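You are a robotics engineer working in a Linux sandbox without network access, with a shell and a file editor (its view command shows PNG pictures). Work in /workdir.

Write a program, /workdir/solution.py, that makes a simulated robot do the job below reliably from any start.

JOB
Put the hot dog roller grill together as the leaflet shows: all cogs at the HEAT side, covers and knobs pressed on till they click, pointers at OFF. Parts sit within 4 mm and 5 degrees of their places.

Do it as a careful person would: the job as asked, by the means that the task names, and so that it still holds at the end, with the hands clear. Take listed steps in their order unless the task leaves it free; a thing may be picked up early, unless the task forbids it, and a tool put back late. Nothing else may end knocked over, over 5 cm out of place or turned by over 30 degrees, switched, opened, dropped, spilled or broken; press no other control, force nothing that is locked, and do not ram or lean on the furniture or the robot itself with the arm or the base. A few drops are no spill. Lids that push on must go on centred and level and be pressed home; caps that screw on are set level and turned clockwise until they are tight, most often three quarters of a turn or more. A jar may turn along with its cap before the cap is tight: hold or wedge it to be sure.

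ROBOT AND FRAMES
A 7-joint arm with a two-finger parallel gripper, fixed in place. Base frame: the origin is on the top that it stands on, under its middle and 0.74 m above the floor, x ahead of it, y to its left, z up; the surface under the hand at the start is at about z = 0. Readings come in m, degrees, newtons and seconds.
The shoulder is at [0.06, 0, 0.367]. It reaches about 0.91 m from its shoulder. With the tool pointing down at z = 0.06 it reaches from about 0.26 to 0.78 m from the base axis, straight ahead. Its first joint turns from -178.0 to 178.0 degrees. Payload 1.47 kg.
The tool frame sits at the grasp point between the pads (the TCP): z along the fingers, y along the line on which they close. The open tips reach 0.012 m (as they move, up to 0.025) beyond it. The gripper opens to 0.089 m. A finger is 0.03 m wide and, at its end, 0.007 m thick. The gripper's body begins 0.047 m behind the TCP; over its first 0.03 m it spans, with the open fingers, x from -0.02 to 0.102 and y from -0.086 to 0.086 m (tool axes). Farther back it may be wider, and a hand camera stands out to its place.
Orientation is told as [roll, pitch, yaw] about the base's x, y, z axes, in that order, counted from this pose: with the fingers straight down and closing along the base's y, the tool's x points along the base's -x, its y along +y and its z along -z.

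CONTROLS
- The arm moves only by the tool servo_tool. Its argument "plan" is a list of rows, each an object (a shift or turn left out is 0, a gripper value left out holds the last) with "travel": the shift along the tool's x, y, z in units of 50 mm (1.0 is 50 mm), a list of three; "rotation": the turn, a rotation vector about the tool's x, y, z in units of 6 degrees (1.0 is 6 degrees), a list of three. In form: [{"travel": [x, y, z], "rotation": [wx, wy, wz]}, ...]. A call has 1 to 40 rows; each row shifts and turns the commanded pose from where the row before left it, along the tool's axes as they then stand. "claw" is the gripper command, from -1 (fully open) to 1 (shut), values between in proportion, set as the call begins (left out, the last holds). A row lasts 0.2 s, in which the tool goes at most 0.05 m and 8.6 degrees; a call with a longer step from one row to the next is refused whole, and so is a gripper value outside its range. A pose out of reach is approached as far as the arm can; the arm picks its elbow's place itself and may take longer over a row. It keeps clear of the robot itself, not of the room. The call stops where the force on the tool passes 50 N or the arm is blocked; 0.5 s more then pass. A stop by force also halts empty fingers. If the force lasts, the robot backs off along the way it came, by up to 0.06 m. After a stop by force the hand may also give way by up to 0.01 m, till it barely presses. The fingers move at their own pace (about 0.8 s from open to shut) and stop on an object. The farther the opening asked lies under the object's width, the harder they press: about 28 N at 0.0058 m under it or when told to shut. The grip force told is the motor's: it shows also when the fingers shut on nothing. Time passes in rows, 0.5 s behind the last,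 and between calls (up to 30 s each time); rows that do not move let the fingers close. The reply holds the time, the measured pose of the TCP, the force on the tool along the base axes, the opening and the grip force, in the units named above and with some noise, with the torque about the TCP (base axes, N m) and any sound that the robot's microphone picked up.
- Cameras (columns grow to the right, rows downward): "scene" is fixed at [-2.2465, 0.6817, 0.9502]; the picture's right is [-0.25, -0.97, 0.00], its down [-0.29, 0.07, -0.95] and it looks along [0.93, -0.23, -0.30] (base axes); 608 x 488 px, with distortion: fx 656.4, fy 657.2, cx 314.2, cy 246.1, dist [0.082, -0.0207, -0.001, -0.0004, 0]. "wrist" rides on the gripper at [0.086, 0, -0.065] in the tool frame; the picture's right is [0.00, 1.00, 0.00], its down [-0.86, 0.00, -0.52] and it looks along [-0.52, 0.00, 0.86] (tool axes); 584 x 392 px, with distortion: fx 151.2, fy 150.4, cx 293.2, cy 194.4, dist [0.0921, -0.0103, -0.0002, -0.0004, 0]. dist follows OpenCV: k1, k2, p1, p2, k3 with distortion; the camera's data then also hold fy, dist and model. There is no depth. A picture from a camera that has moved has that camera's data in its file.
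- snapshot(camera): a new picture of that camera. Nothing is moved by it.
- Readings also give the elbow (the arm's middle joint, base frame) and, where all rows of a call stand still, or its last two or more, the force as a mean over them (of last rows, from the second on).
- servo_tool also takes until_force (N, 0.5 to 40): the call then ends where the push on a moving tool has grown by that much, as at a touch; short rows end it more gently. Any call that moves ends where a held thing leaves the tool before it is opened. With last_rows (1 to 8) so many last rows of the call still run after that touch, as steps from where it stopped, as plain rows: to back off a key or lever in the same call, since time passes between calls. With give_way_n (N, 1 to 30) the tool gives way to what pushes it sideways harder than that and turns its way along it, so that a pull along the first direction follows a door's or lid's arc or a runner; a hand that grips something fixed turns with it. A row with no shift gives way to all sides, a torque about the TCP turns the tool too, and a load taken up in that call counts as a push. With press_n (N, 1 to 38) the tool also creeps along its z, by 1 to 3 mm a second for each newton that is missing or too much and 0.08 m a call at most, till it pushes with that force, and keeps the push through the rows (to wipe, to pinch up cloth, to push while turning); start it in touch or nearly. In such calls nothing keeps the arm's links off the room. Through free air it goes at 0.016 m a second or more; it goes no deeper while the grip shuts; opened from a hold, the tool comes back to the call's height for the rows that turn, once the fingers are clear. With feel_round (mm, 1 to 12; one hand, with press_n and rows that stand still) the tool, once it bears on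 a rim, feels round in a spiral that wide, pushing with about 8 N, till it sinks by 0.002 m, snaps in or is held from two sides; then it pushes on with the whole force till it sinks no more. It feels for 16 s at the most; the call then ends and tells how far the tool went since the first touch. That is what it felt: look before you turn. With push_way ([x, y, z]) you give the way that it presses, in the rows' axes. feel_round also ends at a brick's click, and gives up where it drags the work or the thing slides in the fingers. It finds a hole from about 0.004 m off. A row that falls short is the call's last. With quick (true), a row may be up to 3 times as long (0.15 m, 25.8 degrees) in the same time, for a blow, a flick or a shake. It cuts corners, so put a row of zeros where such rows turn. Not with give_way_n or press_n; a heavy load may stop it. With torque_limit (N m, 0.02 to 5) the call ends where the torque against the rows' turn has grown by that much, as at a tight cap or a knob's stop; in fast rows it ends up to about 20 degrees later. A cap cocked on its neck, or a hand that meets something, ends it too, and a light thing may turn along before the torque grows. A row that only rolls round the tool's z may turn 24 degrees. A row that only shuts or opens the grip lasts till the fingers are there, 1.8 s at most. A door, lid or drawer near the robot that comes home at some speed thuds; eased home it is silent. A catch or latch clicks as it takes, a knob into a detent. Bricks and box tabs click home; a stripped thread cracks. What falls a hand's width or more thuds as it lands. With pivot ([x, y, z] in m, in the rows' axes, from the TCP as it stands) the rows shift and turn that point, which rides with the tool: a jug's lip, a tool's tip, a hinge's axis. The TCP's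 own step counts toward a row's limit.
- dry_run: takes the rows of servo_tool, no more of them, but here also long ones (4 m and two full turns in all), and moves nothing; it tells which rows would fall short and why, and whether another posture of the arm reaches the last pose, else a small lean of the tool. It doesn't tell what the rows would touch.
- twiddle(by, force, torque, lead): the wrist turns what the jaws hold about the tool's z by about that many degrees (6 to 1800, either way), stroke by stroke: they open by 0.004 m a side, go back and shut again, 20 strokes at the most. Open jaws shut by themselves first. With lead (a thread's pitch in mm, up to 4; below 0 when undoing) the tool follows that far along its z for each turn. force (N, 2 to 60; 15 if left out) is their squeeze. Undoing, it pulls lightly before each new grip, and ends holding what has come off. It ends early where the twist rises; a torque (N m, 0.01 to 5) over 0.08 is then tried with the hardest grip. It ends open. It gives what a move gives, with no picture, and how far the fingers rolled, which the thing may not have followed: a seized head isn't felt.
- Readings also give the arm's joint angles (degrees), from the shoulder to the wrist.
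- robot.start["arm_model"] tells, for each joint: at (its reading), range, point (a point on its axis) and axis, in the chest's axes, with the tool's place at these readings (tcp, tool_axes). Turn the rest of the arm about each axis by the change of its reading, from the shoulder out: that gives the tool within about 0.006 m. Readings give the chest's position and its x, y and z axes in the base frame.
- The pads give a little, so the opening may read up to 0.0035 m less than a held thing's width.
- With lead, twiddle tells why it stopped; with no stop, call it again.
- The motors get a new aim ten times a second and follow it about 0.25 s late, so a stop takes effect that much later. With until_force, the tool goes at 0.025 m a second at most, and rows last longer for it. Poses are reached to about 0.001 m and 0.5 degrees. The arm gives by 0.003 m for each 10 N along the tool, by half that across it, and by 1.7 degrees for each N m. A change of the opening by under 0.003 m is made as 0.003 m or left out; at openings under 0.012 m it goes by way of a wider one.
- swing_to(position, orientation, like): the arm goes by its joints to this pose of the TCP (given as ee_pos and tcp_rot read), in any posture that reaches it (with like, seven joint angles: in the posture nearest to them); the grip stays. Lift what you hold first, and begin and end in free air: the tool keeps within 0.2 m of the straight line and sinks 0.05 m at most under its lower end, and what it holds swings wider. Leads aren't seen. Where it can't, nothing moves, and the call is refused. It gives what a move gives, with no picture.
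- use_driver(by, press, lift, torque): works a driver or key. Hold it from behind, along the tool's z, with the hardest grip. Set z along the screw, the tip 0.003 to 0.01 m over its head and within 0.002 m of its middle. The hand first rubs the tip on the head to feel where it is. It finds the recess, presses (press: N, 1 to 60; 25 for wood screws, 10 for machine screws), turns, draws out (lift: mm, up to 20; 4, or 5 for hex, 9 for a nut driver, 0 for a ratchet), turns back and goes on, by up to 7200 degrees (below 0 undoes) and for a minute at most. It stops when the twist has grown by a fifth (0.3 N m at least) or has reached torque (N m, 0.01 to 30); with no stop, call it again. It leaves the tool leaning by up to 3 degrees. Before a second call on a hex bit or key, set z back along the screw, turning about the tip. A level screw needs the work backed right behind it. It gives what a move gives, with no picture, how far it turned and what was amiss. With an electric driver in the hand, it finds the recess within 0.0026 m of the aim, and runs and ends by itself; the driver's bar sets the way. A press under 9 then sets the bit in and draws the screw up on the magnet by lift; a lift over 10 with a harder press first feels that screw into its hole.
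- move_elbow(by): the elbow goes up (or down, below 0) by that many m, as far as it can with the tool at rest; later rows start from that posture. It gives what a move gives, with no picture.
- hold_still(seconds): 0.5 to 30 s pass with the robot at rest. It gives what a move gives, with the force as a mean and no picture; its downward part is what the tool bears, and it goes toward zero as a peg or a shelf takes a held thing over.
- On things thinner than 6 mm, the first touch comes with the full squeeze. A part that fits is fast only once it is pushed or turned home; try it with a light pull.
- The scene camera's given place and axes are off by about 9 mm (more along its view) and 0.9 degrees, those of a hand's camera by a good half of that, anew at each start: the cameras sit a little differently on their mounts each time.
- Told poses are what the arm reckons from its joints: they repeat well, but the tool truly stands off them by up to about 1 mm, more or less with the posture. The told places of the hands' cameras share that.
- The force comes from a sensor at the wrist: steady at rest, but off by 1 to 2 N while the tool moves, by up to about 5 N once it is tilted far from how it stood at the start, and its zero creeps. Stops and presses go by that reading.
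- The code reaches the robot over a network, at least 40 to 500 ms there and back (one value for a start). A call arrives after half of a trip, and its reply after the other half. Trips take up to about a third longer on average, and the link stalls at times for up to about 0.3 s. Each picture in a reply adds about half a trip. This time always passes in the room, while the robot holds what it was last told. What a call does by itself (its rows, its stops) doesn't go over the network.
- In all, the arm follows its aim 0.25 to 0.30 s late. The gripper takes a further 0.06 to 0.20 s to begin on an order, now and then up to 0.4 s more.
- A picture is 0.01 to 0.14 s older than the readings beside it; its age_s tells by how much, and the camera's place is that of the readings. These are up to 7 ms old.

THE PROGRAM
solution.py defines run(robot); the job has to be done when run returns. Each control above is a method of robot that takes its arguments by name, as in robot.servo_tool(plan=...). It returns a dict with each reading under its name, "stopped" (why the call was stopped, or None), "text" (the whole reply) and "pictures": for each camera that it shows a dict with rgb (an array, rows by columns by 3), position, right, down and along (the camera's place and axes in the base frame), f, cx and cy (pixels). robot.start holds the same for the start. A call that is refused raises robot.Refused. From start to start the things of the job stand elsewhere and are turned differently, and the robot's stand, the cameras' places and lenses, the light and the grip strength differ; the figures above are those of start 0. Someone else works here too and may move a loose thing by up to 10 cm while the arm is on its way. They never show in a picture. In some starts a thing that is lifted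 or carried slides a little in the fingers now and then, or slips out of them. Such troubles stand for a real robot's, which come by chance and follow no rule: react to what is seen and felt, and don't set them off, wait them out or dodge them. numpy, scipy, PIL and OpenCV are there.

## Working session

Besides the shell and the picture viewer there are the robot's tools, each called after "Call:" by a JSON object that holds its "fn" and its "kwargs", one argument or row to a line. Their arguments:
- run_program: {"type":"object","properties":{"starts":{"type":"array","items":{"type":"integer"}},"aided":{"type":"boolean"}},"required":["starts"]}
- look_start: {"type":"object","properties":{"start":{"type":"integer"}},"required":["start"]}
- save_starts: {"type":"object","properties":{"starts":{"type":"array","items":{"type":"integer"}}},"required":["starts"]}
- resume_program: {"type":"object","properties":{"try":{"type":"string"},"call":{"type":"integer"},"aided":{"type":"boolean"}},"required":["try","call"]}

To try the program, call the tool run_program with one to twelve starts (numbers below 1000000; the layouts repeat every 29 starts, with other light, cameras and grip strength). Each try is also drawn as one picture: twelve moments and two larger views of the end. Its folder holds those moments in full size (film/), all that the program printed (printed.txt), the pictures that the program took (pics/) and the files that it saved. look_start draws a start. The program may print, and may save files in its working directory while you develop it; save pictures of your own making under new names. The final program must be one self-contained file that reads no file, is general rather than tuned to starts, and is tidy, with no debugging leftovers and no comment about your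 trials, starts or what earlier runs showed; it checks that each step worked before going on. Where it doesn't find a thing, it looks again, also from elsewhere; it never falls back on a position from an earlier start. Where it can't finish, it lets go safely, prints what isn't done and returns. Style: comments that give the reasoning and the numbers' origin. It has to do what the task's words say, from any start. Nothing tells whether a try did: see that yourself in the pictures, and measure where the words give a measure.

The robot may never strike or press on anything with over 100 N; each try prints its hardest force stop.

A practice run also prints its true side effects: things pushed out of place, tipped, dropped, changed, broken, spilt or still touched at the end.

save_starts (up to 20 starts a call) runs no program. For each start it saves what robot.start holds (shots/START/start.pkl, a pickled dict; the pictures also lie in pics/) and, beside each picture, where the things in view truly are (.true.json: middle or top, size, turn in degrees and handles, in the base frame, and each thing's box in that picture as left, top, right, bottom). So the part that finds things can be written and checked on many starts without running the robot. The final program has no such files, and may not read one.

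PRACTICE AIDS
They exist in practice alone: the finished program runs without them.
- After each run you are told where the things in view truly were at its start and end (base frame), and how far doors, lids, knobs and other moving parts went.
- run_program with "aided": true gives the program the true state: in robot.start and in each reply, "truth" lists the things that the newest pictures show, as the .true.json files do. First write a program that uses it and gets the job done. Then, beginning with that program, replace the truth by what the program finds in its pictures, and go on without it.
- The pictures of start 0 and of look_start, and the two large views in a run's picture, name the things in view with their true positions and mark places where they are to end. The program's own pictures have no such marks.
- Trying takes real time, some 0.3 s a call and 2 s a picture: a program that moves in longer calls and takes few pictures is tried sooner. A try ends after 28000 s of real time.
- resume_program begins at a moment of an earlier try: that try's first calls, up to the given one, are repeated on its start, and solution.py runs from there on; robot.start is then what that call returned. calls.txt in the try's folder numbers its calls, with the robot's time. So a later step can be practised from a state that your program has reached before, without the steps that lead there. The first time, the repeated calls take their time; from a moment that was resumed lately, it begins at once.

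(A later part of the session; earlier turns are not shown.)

```bash
cd /workdir && cat src/e_room.py src/d_arm.py
```

```text
# ---------------------------------------------------------------- the room

BASE = np.eye(4)
# The robot's stand has a plate under which parts can lie, here with the 4 mm by which the
# arm's own guard keeps the hand off it, a foot, and the arm's column.
STAND = [box((-139, 137), (-137, 217), (68, 102)), box((-90, 90), (-90, 90), (0, 70)),
         box((2, 118), (-58, 58), (100, 440))]
# The leaflet covers 420 x 193 mm of the table; its face is 303 mm long and leans back 30 degrees.
LEAFLET_FOOT = (0.42, 0.193)
LEAFLET_FACE = frame(y=-0.0965, z=0.004) @ tilt(about_x=-30)
LEAFLET_BOX = box((-210, 210), (0, 150), (0, 303))


def leaflet_edges(to_camera):
    face = np.array([(-210, 0, 0), (210, 0, 0), (210, 0, 303), (-210, 0, 303)]) * MM
    return [('any', loop(apply(LEAFLET_FACE, face)), 8 * MM, [])]


def find_table(ground):
    """The table as (pose, box): the rectangle round the large plain patches."""
    plain = cv2.morphologyEx(ground.plain.astype(np.uint8), cv2.MORPH_OPEN, np.ones((7, 7)))
    patches = [p for p in cv2.findContours(plain, cv2.RETR_EXTERNAL, cv2.CHAIN_APPROX_NONE)[0]
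               if cv2.contourArea(p) * ground.cell ** 2 > 0.03]
    if not patches:
        raise Trouble('the table is not to be seen')
    middle, size, yaw = cv2.minAreaRect(np.vstack(patches)[..., ::-1].copy())
    return (frame(*ground.origin + np.multiply(middle, ground.cell), 0, yaw),
            np.outer([-0.5, 0.5], [*np.multiply(size, ground.cell), 2]))


def find_leaflet(views, ground, grill):
    """The pose of the leaflet's face, which looks toward the grill. It stands in one of the
    large gaps in the bare table, besides those of the grill and the robot's stand."""
    known = np.min([distance(ground.points * [1, 1, 0] + [0, 0, z], T, b) for T, b, z in
                    [(grill, GRILL_BODY, 0.02), (BASE, STAND[0], 0.08)]], 0) < 0.01
    screens, tries = [(grill, b) for b in GRILL_SOLIDS[:3]], []
    for x, y, yaw in ground.match(~ground.bare & ~known, *LEAFLET_FOOT, np.arange(0, 180, 3), 8):
        foot = min((frame(x, y, 0, yaw + a) for a in (0, 180)), key=lambda T: apply(inv(T), grill[:3, 3])[1])
        tries.append(search(views, leaflet_edges, foot, {0: (24, 4), 1: (16, 4), 5: (4, 1)}, screens))
    foot, _ = max(tries, key=second, default=(grill, 0))
    foot, share = fit(views, leaflet_edges, foot, (5, 5, 2, 0, 0, 2), (4, 3, 2, 1.5), screens)
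    if share < 0.45:
        raise Trouble('the leaflet is not to be seen')
    return foot @ LEAFLET_FACE


def spot_grill(views):
    """The middle of the largest patch of red within the arm's reach."""
    ground = Ground(views, table_hue(views), SHOULDER, 0.64, z=0.06, cell=0.008)
    red = cv2.blur(ground.red, (25, 25))
    return frame(*ground.points[np.unravel_index(red.argmax(), red.shape)][:2])


def settle_grill(view, pose):
    """The grill as one view shows it, and the fit's share. The two edges of a 30 mm wide wall
    can be taken for each other, and an uncalibrated camera is up to 15 mm off in height."""
    ranges = {0: (15, 3), 1: (30, 3), 2: (15, 5), 5: (2, 2)}
    poses = [search([view], grill_edges, pose @ frame(x), ranges)[0] for x in (-0.03, 0, 0.03)]
    return max((fit([view], grill_edges, T, (10, 10, 10, 0, 0, 3), (4, 3, 2, 1.5)) for T in poses), key=second)


def find_grill(view, seed, reach, yaws):
    """The same, within so many mm of a seed and 15 degrees of some turns of it."""
    ranges = {0: (reach, 5), 1: (reach, 5), 5: (15, 3)}
    poses = sorted((search([view], grill_edges, seed @ frame(yaw=yaw), ranges) for yaw in yaws), key=second)
    return max((settle_grill(view, pose) for pose, _ in poses[-4:]), key=second)


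def calibrate(close, others, grill):
    """Find the camera's mount and the grill's pose from views with the wrist at several rolls."""
    seen = [settle_grill(view, at_height(grill, 0))[0] for view in close]
    # A shift of the camera moves the grill's image by as much, in the camera's axes.
    A = np.vstack([np.c_[np.eye(3)[:, :2], -view.eye[:3, :3]] for view in close])
    x = np.linalg.lstsq(A, np.concatenate([T[:3, 3] for T in seen]), rcond=None)[0]
    close[0].mount[:] = close[0].mount @ frame(*x[2:])
    grill = frame(*x[:2], 0, heading(sum(T[:, 0] for T in seen)))
    return fit(close + others, grill_edges, grill, (5, 5, 0, 0, 0, 2), (4, 3, 2, 1.5), calibrate=True)


class Room:
    """What is known of the table and the things on it."""

    def __init__(self, views, grill):
        self.hue = table_hue(views)
        self.grill = grill
        self.loose = []         # (kind, pose) of the parts on the table
        self.placed = []        # (kind, pose on the grill) of the parts that are in
        self.failures = []      # tool poses that did not work
        self.mirages = []       # poses at which a close look or the fingers found no part
        self.ground = Ground(views, self.hue, (0.25, 0), 0.9)
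        self.ground.seen[:] = True      # what wasn't seen is not bare
        self.uneven = np.zeros_like(self.ground.bare)
        self.table = find_table(self.ground)
        self.ground.bare &= distance(self.ground.points, *self.table) < 0
        self.leaflet = find_leaflet(views, self.ground, grill)

    def screens(self):
        """What can hide a loose part."""
        return ([(self.grill, b) for b in GRILL_SOLIDS[:3]] + [(BASE, b) for b in STAND]
                + [(self.leaflet, LEAFLET_BOX)])

    def fitted(self):
        """The parts that are in, as (pose, box)."""
        return [(self.grill @ pose, kind.bulk) for kind, pose in self.placed]

    def lying(self, kind):
        return [pose for other, pose in self.loose if other is kind]

    def forget(self, pose):
        self.loose = [item for item in self.loose if item[1] is not pose]

    def note_support(self, kind, pose):
        """What a part lay on stays there; the empty cradle is wooden and passes for table.
        It reaches 3 cm beyond its rollers' axes."""
        if kind.foot(pose)[2] > 0.005:
            self.uneven |= distance(self.ground.points, at_height(pose, 0.014), kind.bulk) < 0.025
            self.ground.bare &= ~self.uneven

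    def obstacles(self):
        return (self.screens() + [(self.grill, b) for b in GRILL_SOLIDS[3:]] + self.fitted()
                + [(pose, kind.bulk) for kind, pose in self.loose])

    def heights(self):
        """A map of how high things may be, with 16 mm to spare round them. Anywhere a small
        part may have been put, and what isn't bare may be a roller's cog in the cradle.
        The leaflet and the arm's column are too high to pass over."""
        ground = self.ground
        heights = np.where(cv2.blur(1.0 * ground.bare, (3, 3)) > 0.5, 0.022, 0.04)
        for T, b in [(self.grill, b) for b in GRILL_SOLIDS] + self.fitted() + [(BASE, STAND[0])]:
            points = apply(T, corners(b))
            outline_ = cv2.convexHull(((points[:, :2] - ground.origin) / ground.cell)[:, ::-1].round().astype(np.int32))
            heights = np.maximum(heights, cv2.fillConvexPoly(0 * heights, outline_, points[:, 2].max()))
        return cv2.dilate(heights, cv2.getStructuringElement(cv2.MORPH_ELLIPSE, (9, 9)))

    def is_taken(self, kind, pose):
        """Whether a part there would lie in something that is known already."""
        marks, margin = apply(pose, filled(kind.bulk, 0.01)), 0.004
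        if not on_table(kind, pose):
            # It rests on something, so only its core has to be clear.
            marks, margin = (marks + kind.middle(pose)) / 2, 0
        return np.mean(np.min([distance(marks, *o) for o in self.obstacles()], 0) < margin) > 0.15

    def doubt(self, pose):
        return sum(0.3 for T in self.mirages if np.linalg.norm((T - pose)[:3, 3]) < 0.012)

    def stray(self, views, kind, goal, around):
        """The likeliest pose, with its share, of a part that was lost near a point and may
        lie on other things, or have fallen into its place."""
        screens = self.screens()
        if kind is PAN:
            spots = [(*around[:2], z) for z in (0.025, 0.05, 0.075)]
        else:
            spots = black_spots(views, self.hue, around, screens, self.obstacles(), [(BASE, b) for b in STAND])
            spots = [spot for spot in spots if distance(spot, *self.table) < -0.01]
            spots.append(apply(self.grill @ goal, kind.anchor))
        found = detect_tilted(kind, views, spots, screens + self.fitted())
        print('    strays', [(_f(kind.middle(p), 0, 1000), round(float(sh), 2), int(self.is_taken(kind, p))) for p, sh in found[:5]])  # DEV
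        return [(pose, share) for pose, share in found
                if share - self.doubt(pose) / 3 > max(kind.likely, 0.55) and not self.is_taken(kind, pose)][:1]

    def take_stock(self, views, wanted, middle=SHOULDER, reach=1.0, strays=()):
        """Bring the map up to date, and the loose parts within some reach of a point. wanted
        lists the kind of each part that isn't in yet; strays are of the first of these kinds."""
        screens = self.screens()
        low, high = (Ground(views, self.hue, (0.25, 0), 0.9, z, screens=screens) for z in (0.014, 0.022))
        self.ground.bare = np.where(low.seen, low.bare, self.ground.bare) & ~self.uneven
        known, self.loose = self.loose, []
        # Rollers come early: side by side they look like the pan, and their cogs like knobs.
        for kind in (COVER, ROLLER, PAN, KNOB):
            ground = high if kind.rest else low
            for layer in (ground.solid, ground.dark):
                layer *= distance(ground.points, *self.table) < -0.015
            found = detect(kind, views, ground, screens) if kind in wanted else []
            found = [(T, share) for T, share in found if np.hypot(*(T[:3, 3] - middle)[:2]) < reach]
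            for p, sh in found: print('    stock', kind.name, p[:3, 3].round(3), round(heading(p[:, 0])), round(sh, 2))  # DEV
            # A freer fit flatters a stray. What these views missed stays on the list unless bare
            # table shows in its place.
            found += [(T, share - 0.1) for T, share in strays if kind is wanted[0]]
            found += [(T, 0.48) for other, T in known if other is kind and solidity(kind, T, ground) > 0.3]
            for pose, _ in sorted(found, key=lambda f: self.doubt(f[0]) - f[1]):
                if len(self.lying(kind)) < wanted.count(kind) and not self.is_taken(kind, pose):
                    self.loose.append((kind, pose))


# ---------------------------------------------------------------- the arm

SHOULDER = np.array([0.06, 0.0, 0.367])
# From the arm's model: shoulder to elbow, elbow to joint 6, joint 6 to the tool's
# axis, and from there to the TCP.
UPPER_ARM, FOREARM, CRANK, HAND = 0.2977, 0.3512, 0.076, 0.247
OPEN = 0.0888
STILL = {'travel': [0, 0, 0]}


def polar(T):
    """Distance (m) and bearing (degrees) of a pose from the shoulder's upright."""
    v = T[:2, 3] - SHOULDER[:2]
    return np.hypot(*v), heading(v)


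def hand_pose(r, bearing, z, roll=0.0, lean=0.0, side=0.0):
    """Fingers down, leaning outward and to the left (degrees). At roll 0 the camera
    is on the outer side."""
    return (frame(*SHOULDER[:2], z, bearing) @ frame(r) @ tilt(side, -lean)
            @ frame(yaw=180 - roll) @ DOWN)


def stance(T):
    """The arguments of hand_pose for a pose."""
    r, bearing = polar(T)
    R = frame(yaw=-bearing) @ T
    x, y, z = R[:3, 2]
    lean, side = np.array([x, y]) * np.degrees(np.arccos(np.clip(-z, -1, 1))) / max(np.hypot(x, y), 1e-9)
    roll = -heading((tilt(-side, lean) @ R)[:, 0])
    return np.array([r, bearing, T[2, 3], roll, lean, side])


def moved(T, r, bearing, roll):
    """A pose brought to another place round the shoulder, with the tool's tilt as it is,
    so that a held part stays level."""
    return hand_pose(r, bearing, T[2, 3], roll) @ inv(hand_pose(*stance(T)[:4])) @ T


def sweep(A, B, steps=(0.02, 3, 0.02, 10, 10)):
    """Poses from A to B round the shoulder, at most so far apart in distance, bearing,
    height, roll and tilt. The roll never passes the wrist's stop at 180 degrees."""
    a, b = (np.r_[stance(T)[:4], Rotation.from_matrix(
        (inv(hand_pose(*stance(T)[:4])) @ T)[:3, :3]).as_rotvec(degrees=True)] for T in (A, B))
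    s = np.linspace(a, b, int(max(abs(b - a) / np.r_[steps, steps[4], steps[4]])) + 2)
    poses = np.tile(np.eye(4), (len(s), 1, 1))
    poses[:, :3, :3] = (Rotation.from_rotvec(np.outer(s[:, 1] + 180 - s[:, 3], [0, 0, 1]), degrees=True)
                        .as_matrix() @ DOWN[:3, :3] @ Rotation.from_rotvec(s[:, 4:], degrees=True).as_matrix())
    bearing = np.radians(s[:, 1])
    poses[:, :3, 3] = np.c_[SHOULDER[:2] + s[:, :1] * np.c_[np.cos(bearing), np.sin(bearing)], s[:, 2]]
    return poses


def wrist(T):
    """Distance from the shoulder's upright and height over the shoulder of joint 6."""
    x, y, z = T[:3, 3] - HAND * T[:3, 2] - SHOULDER
    lean = np.radians(stance(T)[4])
    return np.hypot(x, y) - CRANK * np.cos(lean), z - CRANK * np.sin(lean)


def posture(T):
    """Rough joint angles for a pose in the arm's usual posture, with the elbow up.
    The constants are the angles between the links and the joints' zeros."""
    out, up = wrist(T)
    d = np.clip(np.hypot(out, up), 0.06, UPPER_ARM + FOREARM - 1e-6)
    upper = heading([up, out]) - np.degrees(np.arccos(
        (UPPER_ARM ** 2 + d ** 2 - FOREARM ** 2) / (2 * UPPER_ARM * d)))
    bend = np.degrees(np.arccos(
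        (d ** 2 - UPPER_ARM ** 2 - FOREARM ** 2) / (2 * UPPER_ARM * FOREARM)))
    _, bearing, _, roll, lean, _ = stance(T)
    return np.array([bearing, upper - 10.2, 0, bend + 22.9, 0, 167.2 - lean - upper - bend, roll])


def gate(bearing, roll):
    """Where the wrist is flipped, so that joint 6 lies outward of the tool's axis and the hand
    can come 7 cm closer to the robot. Gives (pose, joint angles) at each quarter of the way,
    since swings with a part in the hand have to be short. The poses are those of the arm's model,
    at the place where they differ least."""
    stages = [(0.34, 0, 0.21, 0, 20, 0), (0.384, 3, 0.194, 7, 25, 1), (0.398, 5, 0.169, 10, 27, 2),
              (0.38, 4, 0.165, 6, 25, 3), (0.34, 0, 0.21, 0, 20, 0)]
    poses = [hand_pose(*stage) for stage in np.add(stages, [0, bearing, 0, roll, 0, 0])]
    flipped = [bearing + 89, 28, -109, 148, -118, -38, roll + 113]
    return list(zip(poses, np.linspace(posture(poses[0]), flipped, len(poses))))


def forearm(T):
    """Points along the middle of the links from the elbow to the hand."""
    bearing, upper = np.radians(posture(T)[:2] + [0, 10.2])
    elbow = SHOULDER + UPPER_ARM * np.array(
        [np.sin(upper) * np.cos(bearing), np.sin(upper) * np.sin(bearing), np.cos(upper)])
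    return np.linspace(elbow, T[:3, 3] - HAND * T[:3, 2], 12)


class Arm:
    """The robot's controls in terms of 4 x 4 poses."""

    def __init__(self, robot):
        self.robot, self.state = robot, robot.start
        self.aim = self.tool        # the commanded pose, from which servo rows count
        self.mount = np.eye(4)      # the error of the wrist camera's mount
        self.width = None           # of what the fingers hold
        self.clicked = False        # whether a snap was heard, and no pop since

    @property
    def tool(self):
        T = np.eye(4)
        T[:3, :3] = Rotation.from_euler('xyz', self.state['tcp_rot'], degrees=True).as_matrix()
        T[:3, 3] = self.state['ee_pos']
        return T @ DOWN

    @property
    def gap(self):
        return self.state['finger_gap']

    @property
    def flipped(self):
        return bool(abs(self.state['joint angles'][4]) > 90)

    @property
    def down(self):
        """Straight down in the tool's axes."""
        return (-self.aim[2, :3]).tolist()

    def note(self, reply, aim):
        self.state, self.aim = reply, aim
        heard = reply.get('heard') or ''
        if 'snap' in heard or 'pop' in heard:
            self.clicked = heard.rfind('snap') > heard.rfind('pop')
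        # Shut fingers that have lost their thing go on to an opening of 0.
        if self.width and self.gap < self.width / 2:
            self.width, self.aim = None, self.tool
            raise Trouble('it slipped out of the fingers')

    def look(self):
        picture = self.robot.snapshot(camera='wrist')['pictures']['wrist']
        return View(picture, self.tool, self.gap, self.mount)

    def fingers(self, gap):
        self.width = None
        self.note(self.robot.servo_tool(plan=[STILL], claw=1 - 2 * gap / OPEN), self.aim)

    def servo(self, target, step=0.03, **options):
        """Go straight at about step m a row, and come to rest."""
        start, move = self.aim, inv(self.aim) @ target
        distance, angle = apart(start, target)
        n = int(np.clip(np.ceil(max(distance / step, angle / 7)), 1, 38))
        shift, turn = move[:3, 3], Rotation.from_matrix(move[:3, :3]).as_rotvec()
        rows = [{'travel': (Rotation.from_rotvec(-k / n * turn).apply(shift) / n / 0.05).tolist(),
                 'rotation': (np.degrees(turn) / n / 6).tolist()} for k in range(n)]
        self.note(self.robot.servo_tool(plan=rows + [STILL] * 2, **options), target)
        if any(key.startswith('out of reach') for key in self.state):
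            self.aim = self.tool
            raise Trouble('the arm fell short')
        stopped = self.state['stopped']
        # Giving way moves the commanded pose, and in free air the tool is where that is.
        astray = distance < 0.001 if stopped else apart(self.tool, target)[0] > 0.0015
        if 'give_way_n' in options or astray:
            self.aim = self.tool
        elif stopped:
            # The commanded pose stays on the line, as far along as the tool got.
            part = apply(inv(start), self.tool[:3, 3]) @ shift / distance ** 2
            self.aim = start @ nudge(part * np.r_[shift, turn])
        if stopped and not options:
            raise Trouble('the arm met something')

    def press(self, force):
        """Bear down for 2 s. The arm bends sideways as it pushes, so it gives way to the sides.
        With the wrist flipped it is too stiff to hold a force, so it creeps up to it."""
        if self.flipped:
            return self.servo(raised(self.aim, -0.012), 0.0005, until_force=force)
        self.note(self.robot.servo_tool(plan=[STILL] * 10, press_n=force, push_way=self.down,
                                        give_way_n=3), self.aim)
        self.aim = self.tool

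    def swing(self, target, like):
        angles = Rotation.from_matrix((target @ DOWN)[:3, :3]).as_euler('xyz', degrees=True)
        self.note(self.robot.swing_to(position=target[:3, 3].tolist(), like=like.tolist(),
                                      orientation=angles.tolist()), target)
        if self.state['stopped']:
            self.aim = self.tool
            raise Trouble('the arm met something on its way')

    def flip_wrist(self):
        """At a gate, change to the other posture."""
        stages = gate(*stance(self.aim)[[1, 3]])
        for stage in stages[-2::-1] if self.flipped else stages[1:]:
            self.swing(*stage)

    def glide(self, target):
        """Go round the shoulder through free air. Servo moves let the elbow drift, so it goes by
        swings, in steps so short that they sag by under 1 cm, or half of that with a part.
        Swings keep 5 degrees off the elbow's stop at 181, which servo moves don't."""
        steps = (0.08, 30, 0.13, 45, 15) if self.width or self.flipped else (0.13, 50, 0.13, 110, 25)
        for pose in sweep(self.aim, target, steps)[1:]:
            like = posture(pose)
            if like[3] < 176 and not self.flipped:
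                if abs(self.state['joint angles'][2]) > 60:
                    self.note(self.robot.move_elbow(by=0.3), self.aim)
                if min(pose[2, 3], self.aim[2, 3]) < 0.28:
                    # Low over the work the elbow comes back by only 15 degrees a time.
                    drift = self.state['joint angles'] - posture(self.aim)
                    like += drift * (1 - 15 / max(abs(drift[2]), 15))
                with contextlib.suppress(self.robot.Refused):
                    self.swing(pose, like)
                    continue
            self.servo(pose)
```

```bash
cd /workdir && cat src/c_models.py
```

```text
# ---------------------------------------------------------------- the grill
# Its frame: on the table under its middle, x toward SPEED, y toward the rear.
# All sizes (mm) were measured in calibrated pictures from the wrist camera.

GRILL_WALLS = [box((s * 105, s * 134), (-73, 133), (0, 99)) for s in (-1, 1)]
GRILL_BODY = box((-135, 135), (-134, 134), (0, 50))
# The walls with their steel bearing blocks, and the pins for the covers.
GRILL_SOLIDS = ([GRILL_BODY] + [box((s * 102, s * 135), (-74, 134), (0, 100)) for s in (-1, 1)]
                + [box((x - 4, x + 4), (y - 4, y + 4), (100, 109))
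                   for x in (-120, 120) for y in (-62, 122)])


def grill_edges(to_camera):
    """Borders of the red paint, which lies to the left of each edge."""
    x, y, _ = inv(to_camera)[:3, 3] / MM
    edges = [[(-100, -77, 50.4), (100, -77, 50.4)],         # the cream panel
             [(126, -130.9, 50.4), (-126, -130.9, 50.4)]]
    if y < 125:                                             # the floor's rear edge
        edges.append([(100, 133.2, 48.7), (-100, 133.2, 48.7)])
    for s in (-1, 1):
        side = [[(128, -80, 50.4), (128, -128, 50.4)]]      # the panel's end
        # steel beside red on the wall's top, between the slots
        side += [[(120.3, k + 9, 100.2), (120.3, k - 9, 100.2)] for k in (-24, 12, 48, 84)]
        if s * x < 125:                                     # outer edges, as outlines only
            side += [[(134.3, -130, 48.7), (134.3, -80, 48.7)],
                     [(134.6, -70, 100.2), (134.6, 130, 100.2)]]
        edges += list((np.array(side) * [s, 1, 1])[:, ::s])
    return [('green', np.array(edges, float) * MM, 3 * MM, GRILL_WALLS)]


# ---------------------------------------------------------------- the parts
# A part's frame has its origin in the middle of its underside (a roller's on its
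# axis) and x along its length (a knob's along its pointer, a roller's away from its cog).

DOWN = np.diag([-1.0, 1.0, -1.0, 1.0])      # the tool at orientation [0, 0, 0]
TIP = 0.025         # the tips' reach beyond the TCP at openings of up to 40 mm


def pinch(x, y, z, pitch):
    """The tool with its tips at a point (mm), closing along y, its camera toward -x.
    A pitch (degrees) above 0 raises the camera."""
    return frame(x * MM, y * MM, z * MM) @ tilt(about_y=pitch) @ frame(z=TIP) @ DOWN


def corner_drop(pitch):
    """How much lower (mm) a pitch brings the corner of a 30 mm wide finger."""
    return 15 * abs(np.sin(np.radians(pitch)))


def along_x(radius, x0, x1):
    """Corners of a cylinder (mm) round the x axis."""
    return np.vstack([ring(radius, x, n=24) for x in (x0, x1)])[:, [2, 0, 1]]


class Part:
    """What all kinds of parts share. Each kind gives:
    size        its footprint (m), and bulk, a box round it;
    rest        the height of its origin on the maps, and heights, where it may truly lie;
    top         the height over its origin at which fingertips can press on it;
    width       what the fingers hold; opening and release, how far they open to take it and
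                to let it go;
    hover       how far over its place it is sure to be free, and seated, how far down it must
                get to have found its pins, slots or guides;
    grasps()    (tool pose in its frame, cost);
    likenesses  turns after which it looks the same;
    edges(M)    its model for fit(); likely is the least share of good edges that it shows;
    ranges      where search() looks for it, and slips and slide, how it can move in the fingers.
    """
    rest, heights = 0.0, (0.0,)
    black, clicks, sag = False, False, 0.0
    anchor, freedom = (0, 0, 0.009), (5, 5, 5, 10, 5, 5)
    likely = 0.7
    ranges = {0: (10, 2), 1: (8, 2), 5: (3, 1.5)}
    likenesses = [np.eye(4)]

    def middle(self, pose):
        return apply(pose, self.bulk.mean(0))

    def layer(self, ground):
        return ground.solid * (ground.dark if self.black else 1 - ground.red)

    def lie(self, x, y, floor, turn):
        """Its pose on a floor, turned so, with its middle over x, y."""
        pose = frame(x, y) @ turn @ frame(*-self.bulk.mean(0))
        return raised(pose, floor - apply(pose, self.body)[:, 2].min())

    def foot(self, pose):
        """The point under its middle that is as high as its lowest one."""
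        return *self.middle(pose)[:2], apply(pose, self.body)[:, 2].min()

    def span(self, grasp):
        return self.width

    def guesses(self, pose, views, screens):
        """Full poses for a footprint that was found on a map."""
        return [pose]

    @property
    def models(self):
        """Its edges as seen before the table, and those for other backgrounds if they differ."""
        return [self.edges]

    def plausible(self, pose, views, screens):
        return True

    def refine(self, pose, views, screens):
        return pose

    def in_hand(self, view, pose, screens):
        """Its pose in the fingers, in which it can slide but not move across."""
        pose = search([view], self.edges, pose, self.slips, screens, view.tool)[0]
        return fit([view], self.edges, pose, self.slide, screens=screens, axes=view.tool)

    def as_fitted(self, view, pose, screens):
        """Where it is after it was let go at a pose on the grill; None if that can't be seen."""
        return pose


class Pan(Part):
    name = 'drip pan'
    size, bulk = (0.16, 0.16), box((-80, 80), (-80, 80), (0, 18))
    yaws = np.arange(0, 90, 5)
    width, opening, release = 0.003, 0.024, 0.014
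    hover, seated, top = 0.03, 0.009, 0.001
    slips, slide = {}, (1, 0, 0, 0, 0, 0)
    sag, likely = 0.02, 0.6
    likenesses = [frame(yaw=a) for a in (0, 90, 180, 270)]
    # The outside of the wall mirrors its surroundings, so the rim makes the outline.
    rim = np.vstack([ring(9, 18, 71 * sx, 71 * sy, n=16)[4 * k + np.arange(5) - 16]
                     for k, (sx, sy) in enumerate([(1, 1), (-1, 1), (-1, -1), (1, -1)])])

    body = corners(bulk)
    coarse = {0: (60, 4), 1: (60, 4), 5: (20, 4)}
    fine = {0: (6, 3), 1: (6, 3), 2: (15, 5), 3: (12, 4), 4: (12, 4)}

    def edges(self, to_camera):
        return [('tint', loop(self.rim), 3 * MM, [])]

    def seeds(self, spot, views, screens):
        leans = [(0, 0), (20, 0), (-20, 0), (0, 20), (0, -20)]
        return [spot @ frame(yaw=yaw) @ tilt(*lean) for yaw in (0, 45) for lean in leans]

    def in_hand(self, view, pose, screens):
        # Its far side sags, and comes level again when it is set down.
        far = [(view.tool, box((-200, 200), (s * 70, s * 200), (-30, 80))) for s in (-1, 1)]
        return super().in_hand(view, pose, screens + far)

    def as_fitted(self, view, pose, screens):
        # Before the dark paint its outline reads a pixel too large, which the height takes up.
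        found, share = locate(self, [view], pose, screens, height=2)
        return at_height(found, pose[2, 3]) if share > 0.6 else None

    def grasps(self):
        # By the middle of a wall, with the tips just higher than the 4 mm guides.
        return [(frame(0, 0.0785, 0, spin) @ pinch(0, 0, 5.5 + corner_drop(pitch), pitch), 0)
                for spin in (0, 180) for pitch in (0, -12, 12)]


class Roller(Part):
    name = 'roller'
    size, bulk = (0.2, 0.023), box((-119, 119), (-13, 13), (-13, 13))
    yaws = np.arange(0, 180, 4)
    rest, heights = 0.019, (0.0135, 0.024)      # on the table, in the cradle
    likely = 0.4
    ranges = {0: (22.5, 2.5), 1: (8, 2), 5: (4, 2)}
    anchor, freedom = (-0.0955, 0, 0), (5, 5, 5, 0, 5, 5)
    coarse = {1: (4, 4), 2: (8, 4), 4: (12, 3), 5: (10, 2)}
    fine = {0: (9, 3), 1: (4, 2), 2: (9, 3), 4: (4, 2), 5: (2, 1)}
    width, opening, release = 0.023, 0.036, 0.028
    hover, seated, top = 0.034, 0.008, 0.0115
    likenesses = [tilt(about_x=a) for a in range(-35, 36, 5)]
    # The barrel's radius is 11.5 mm and the axles' 4, but their flanks mirror the table.
    barrel, cog = along_x(10, -90, 99), along_x(15.3, -101, -90)
    axles = [along_x(3.2, 100, 117), along_x(3.2, -117, -101)]
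    body = along_x(13.5, -100, 100)
    barrel_box, cog_box = box((-89, 99), (-9, 9), (-9, 9)), box((-103, -88), (-13, 13), (-13, 13))

    def edges(self, to_camera):
        groups = [('tint', outline(self.barrel, to_camera), 3 * MM, [self.cog_box]),
                  ('red', outline(self.cog, to_camera), 1.5 * MM, [self.barrel_box])]
        roots = [box((-103, 102), (-11, 11), (-11, 11))]
        return groups + [('tint', outline(a, to_camera), 1.5 * MM, roots) for a in self.axles]

    def contour(self, to_camera):
        steel = [along_x(11.5, -90, 100), along_x(4, 100, 118), along_x(4, -118, -101)]
        roots = [box((-103, 102), (-11, 11), (-11, 11))]
        return [self.edges(to_camera)[1]] + [('any', outline(part, to_camera), 3 * MM, own)
                                             for part, own in zip(steel, ([self.cog_box], roots, roots))]

    @property
    def models(self):
        return [self.edges, self.contour]

    def seeds(self, spot, views, screens):
        return [spot @ frame(z=-0.006, yaw=yaw) @ tilt(about_y=pitch) @ frame(0.0955)
                for yaw in range(0, 360, 20) for pitch in (-27, 0, 27)]

    def layer(self, ground):
        return super().layer(ground) * (1 - 0.5 * ground.dark)

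    def guesses(self, pose, views, screens):
        return [pose, pose @ frame(yaw=180)]

    @staticmethod
    def crest(view, pose, xs, radius=11.5):
        """Points across the side that faces a camera, at places (mm) along the axis."""
        facing = np.radians(heading(apply(inv(pose), view.eye[:3, 3])[1:]) + np.arange(-45, 46, 5))
        return apply(pose, MM * np.array(
            [[(x, radius * np.cos(a), radius * np.sin(a)) for a in facing] for x in xs]))

    def plausible(self, pose, views, screens):
        """The cog has about 0.4 of the barrel's brightness beside it, the plain end all of it."""
        right = []
        for xs in ((-96, -83), (94, 83)):
            crests = [(view, self.crest(view, pose, xs)) for view in views]
            light = [v.read('red', P).mean(1) for v, P in crests if v.sees(P, screens).all()]
            if light:
                right.append((np.divide(*np.sum(light, 0)) < 0.67) == (xs[0] < 0))
        return bool(right) and all(right)

    def as_fitted(self, view, pose, screens):
        return next((T for T in self.guesses(pose, [view], screens)
                     if self.plausible(T, [view], screens)), None)

    def in_hand(self, view, pose, screens):
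        """Along the barrel the picture stays the same, up to its chamfer or the cog, one of
        which is under the camera. Unlike outlines, that needs no plain background."""
        outward = np.sign(apply(inv(pose), view.eye[:3, 3])[0])
        s = np.arange(-18, 14, 0.1)
        light = view.read('red', self.crest(view, pose, outward * (s + (99.6 if outward > 0 else 89.3))))
        change = abs(gaussian_filter1d(light, 3, axis=0, order=1, mode='nearest')).mean(1)
        # There it changes by over 30 levels a millimetre, and before that by under 10.
        peaks = (change > 1.6) & (change >= np.roll(change, -1))
        if not peaks.any():
            raise Trouble('it does not sit in the fingers as it should')
        return pose @ frame(outward * s[peaks.argmax()] * MM), 1.0

    def grasps(self):
        # Off the middle, which brings the near end under the camera.
        return [(frame(yaw=spin) @ pinch(-off, 0, -depth, pitch), 7 - depth + (off - 16) / 6)
                for spin in (0, 180) for pitch in (0, -10, 12, 24) for depth in (7, 4) for off in (16, 28)]


class Cover(Part):
    name = 'bearing cover'
    size, bulk = (0.208, 0.03), box((-104, 104), (-15, 15), (0, 16))
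    yaws = np.arange(0, 180, 4)
    black = clicks = True
    width, opening, release = 0.03, 0.044, 0.04
    hover, seated, top = 0.018, 0.007, 0.016
    slips, slide = {0: (8, 1), 2: (4, 2), 4: (6, 1)}, (2, 0.3, 2, 0, 1.5, 0.3)
    likenesses = [np.eye(4), frame(yaw=180)]
    coarse = {1: (9, 3), 2: (14, 7), 4: (30, 5), 5: (10, 2.5)}
    fine = {0: (100, 5), 1: (3, 3), 2: (6, 6), 3: (45, 15), 4: (4, 4), 5: (2, 2)}
    holes = np.vstack([loop(ring(4.4, 16, x, n=16)) for x in (-92, 92)])

    body = corners(bulk)

    def edges(self, to_camera):
        facing = inv(to_camera)[2, 3] > 0.04
        return ([('red', outline(self.body, to_camera), 3 * MM, [])]
                + [('red', self.holes, 3 * MM, [])] * int(facing))

    def span(self, grasp):
        return self.width if abs(grasp[1, 1]) > 0.7 else self.top

    def guesses(self, pose, views, screens):
        """After a fall it may lie on its edge."""
        along = frame(yaw=heading(pose[:, 0]))
        other = along @ tilt(about_x=90 * upright(pose))
        return [pose, self.lie(*self.foot(pose), other)]

    def seeds(self, spot, views, screens):
        return [spot @ frame(yaw=yaw) @ tilt(about_x=roll) @ frame(z=-0.008)
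                for yaw in range(0, 180, 20) for roll in (0, 90)]

    def grasps(self):
        # The tips stay 5 mm over its underside, clear of the cogs.
        return [(pinch(-14, 0, 5 + corner_drop(pitch), pitch), 0) for pitch in (0, -10, 10, 20)]


class Knob(Part):
    name = 'control knob'
    size, bulk = (0.028, 0.028), box((-16, 16), (-16, 16), (0, 20))
    yaws = np.array([0])
    ranges = {0: (8, 2), 1: (8, 2)}
    coarse = {0: (8, 2), 1: (8, 2), 2: (16, 4)}
    fine = {2: (4, 2), 3: (20, 10), 4: (20, 10)}
    black = clicks = True
    width, opening, release = 0.03, 0.044, 0.04
    hover, seated, top = 0.05, 0.007, 0.02
    body = np.vstack([ring(15.5, 0), ring(13.7, 20)])
    # The pointer is lighter than what is round it, so its edges run clockwise.
    bar = filled(box((0.3, 12.7), (-1.3, 1.3), (20.4, 20.4)), 0.6 * MM)[::2]
    pointer = loop(np.array([(0, 1.6, 20), (13, 1.6, 20), (13, -1.6, 20), (0, -1.6, 20)]) * MM)

    def shape(self, to_camera):
        return [('red', outline(self.body, to_camera), 2 * MM, [])]

    def edges(self, to_camera):
        facing = inv(to_camera)[2, 3] > 0.04
        return self.shape(to_camera) + [('red', self.pointer, 2 * MM, [])] * int(facing)

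    def guesses(self, pose, views, screens):
        """Upright, with the pointer along the lightest ray on the top. After a fall it may
        stand on its head, or lie on its side, where its taper adds 5 degrees."""
        foot = self.foot(pose)
        pose = search(views, self.shape, self.lie(*foot, np.eye(4)), {0: (10, 1.5), 1: (10, 1.5)}, screens)[0]
        pose = fit(views, self.shape, pose, (2, 2, 0, 0, 0, 0), screens=screens)[0]
        rays = apply(pose, [ring(r, 20, n=120) for r in (5, 7, 9, 11)])
        light = sum(v.read('red', rays).mean(0) for v in views if v.sees(rays, screens).all())
        yield pose @ frame(yaw=3 * np.argmax(light))
        yield self.lie(*foot, tilt(about_y=180))
        for yaw in range(0, 360, 30):
            yield self.lie(*foot, frame(yaw=yaw) @ tilt(about_y=95))

    def seeds(self, spot, views, screens):
        pose = search(views, self.shape, raised(spot, -0.01), self.coarse, screens)[0]
        return [locate(self, views, pose, screens, 5)[0]]

    def pointing(self, view, pose):
        """How many degrees the pointer is turned from a pose, and the share of the top's
        contrast that this explains. Blur skews the short bar in a slanted view, so a
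        blurred bar is fitted to the pixels."""
        mask = np.zeros(view.rgb.shape[:2], np.uint8)
        cv2.fillConvexPoly(mask, view.pixels(apply(pose, ring(11.5, 20))).round().astype(np.int32), 1)
        at, light = np.argwhere(mask)[:, ::-1], view.channels['red'][mask > 0]

        def misfit(p):
            x, y, yaw, blur = p
            uv = view.pixels(apply(pose @ frame(x * MM, y * MM, 0, yaw), self.bar))
            bar = np.exp(-((at[:, None] - uv) ** 2).sum(-1) / (2 * blur ** 2)).sum(1)
            A = np.c_[bar, np.ones(len(at)), at - at.mean(0)]
            return A @ np.linalg.lstsq(A, light, rcond=None)[0] - light

        best = least_squares(misfit, [0, 0, 0, 1.0], x_scale=[1, 1, 5, 0.3])
        return best.x[2], 1 - best.fun.var() / light.var()

    def turns(self, pose, views, screens):
        """The pointer's turn from a pose in each view that shows it well."""
        top = apply(pose, ring(13, 20.5))
        fits = [self.pointing(v, pose) for v in views if v.sees(top, screens).all()]
        return [turn for turn, explained in fits if explained > 0.83]

    def plausible(self, pose, views, screens):
        return not upright(pose) or bool(self.turns(pose, views, screens))

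    def refine(self, pose, views, screens):
        turns = upright(pose) and self.turns(pose, views, screens)
        return pose @ frame(yaw=np.mean(turns)) if turns else pose

    def in_hand(self, view, pose, screens):
        """It slides mainly by turning. From this side its pointer reads only to 3 degrees."""
        turned = self.refine(pose, [view], screens)
        return turned if apart(pose, turned)[1] > 3.5 else pose, 1.0

    def as_fitted(self, view, pose, screens):
        found, share = locate(self, [view], pose, screens)
        print('    fitted', round(share, 2), np.round(self.turns(found, [view], screens), 1))  # DEV
        return self.refine(found, [view], screens) if upright(found) and share > 0.4 else None

    def layer(self, ground):
        """Dark patches that are no longer than a knob seen at a slant."""
        dark = ground.dark.astype(np.float32)
        n = int(0.07 / ground.cell)
        y, x = np.mgrid[-n:n + 1, -n:n + 1] / n
        lines = [(abs(x * np.sin(a) - y * np.cos(a)) < 0.6 / n) & (np.hypot(x, y) < 0.5)
                 for a in np.arange(12) * np.pi / 12]
        long = [cv2.morphologyEx(dark, cv2.MORPH_OPEN, k.astype(np.uint8)) for k in lines]
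        return dark - np.max(long, 0)

    def grasps(self):
        return [(frame(yaw=spin) @ pinch(0, 0, max(z, 2.5 + corner_drop(pitch)), pitch), z / 4)
                for spin in range(0, 360, 5) for pitch in (0, -6, -12, -15, -17, -19, 10, 20, 30)
                for z in ((0, 11) if pitch < 0 else (0,))]


PAN, ROLLER, COVER, KNOB = Pan(), Roller(), Cover(), Knob()


def upright(pose):
    return pose[2, 2] > 0.75


def is_level(pose):
    """Within 4 degrees."""
    return pose[2, 2] > 0.9975


def on_table(kind, pose):
    """Whether a part lies on the table or in the cradle in one of the ways that detect knows."""
    return kind.middle(pose)[2] < 0.026 and (kind is KNOB or abs(pose[2, 0]) < 0.02)


def locate(kind, views, pose, screens, height=0):
    """Settle a part that lies within a centimetre of a pose. Its height is taken as known
    within so many mm: views from one side can't tell it."""
    best = pose, 0.0
    ranges = {**kind.ranges, 2: (height, 5)}
    for guess in kind.guesses(pose, views, screens):
        level = frame(*kind.middle(guess), heading(guess[:, 0]))
        guess = search(views, kind.edges, guess, ranges, screens, level)[0]
        guess, share = fit(views, kind.edges, guess, (5, 5, height, 0, 0, 5), screens=screens, axes=level)
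        # A fallen part shows no mark, so it counts for less.
        share -= 0 if upright(guess) else 0.1
        if share > best[1] and kind.plausible(guess, views, screens):
            best = guess, share
            if share > 0.75 and upright(guess):
                break
    return best


def solidity(kind, pose, ground):
    """How solid the middle of a part's footprint is on a map."""
    core = filled(np.outer([-0.3, 0.3], [*kind.size, 0]), 0.005)
    return ground.read(np.where(ground.seen, ground.solid, 1), kind.middle(pose) + core @ pose[:3, :3].T).mean()


def showing(kind, views, pose, screens, least):
    """The views that show at least some share of a part, the nearest first."""
    marks = apply(pose, filled(kind.bulk, 0.02))
    return sorted((v for v in views if v.sees(marks, screens).mean() > least),
                  key=lambda v: np.linalg.norm(v.eye[:3, 3] - pose[:3, 3]))


def detect(kind, views, ground, screens):
    """Poses of the parts of a kind that lie on a map, with their shares of good edges."""
    found = []
    for x, y, yaw in ground.match(kind.layer(ground), *kind.size, kind.yaws, 12):
        pose = frame(x, y, kind.rest, yaw)
        near = showing(kind, views, pose, screens, 0.55)[:3]
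        if near and solidity(kind, pose, ground) > 0.4:
            pose, share = locate(kind, near, pose, screens, 5 if kind.rest else 0)
            if kind.rest:
                pose = at_height(pose, min(kind.heights, key=lambda z: abs(z - pose[2, 3])))
            if share > kind.likely:
                found.append((pose, share))
    return sorted(found, key=lambda f: -f[1])


def detect_tilted(kind, views, spots, screens):
    """Like detect, for a part that has fallen onto other things at one of some points."""
    found = []
    for model, spot in itertools.product(kind.models, spots):
        tries = [search(views, model, seed, kind.coarse, screens, frame(*spot, heading(seed[:, 0])))
                 for seed in kind.seeds(frame(*spot), views, screens)]
        for pose, _ in sorted(tries, key=lambda t: -t[1])[:3]:
            pose = search(views, model, pose, kind.fine, screens, pose @ frame(*kind.bulk.mean(0)))[0]
            level = frame(*kind.middle(pose), heading(pose[:, 0]))
            pose, share = fit(views, model, pose, kind.freedom, (4, 3, 2, 1.5), screens, level)
            if (len(showing(kind, views, pose, screens, 0.35)) > 1 and kind.middle(pose)[2] > 0.004
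                    and kind.plausible(pose, views, screens)):
                found.append((pose, share))
    return sorted(found, key=lambda f: -f[1])
```

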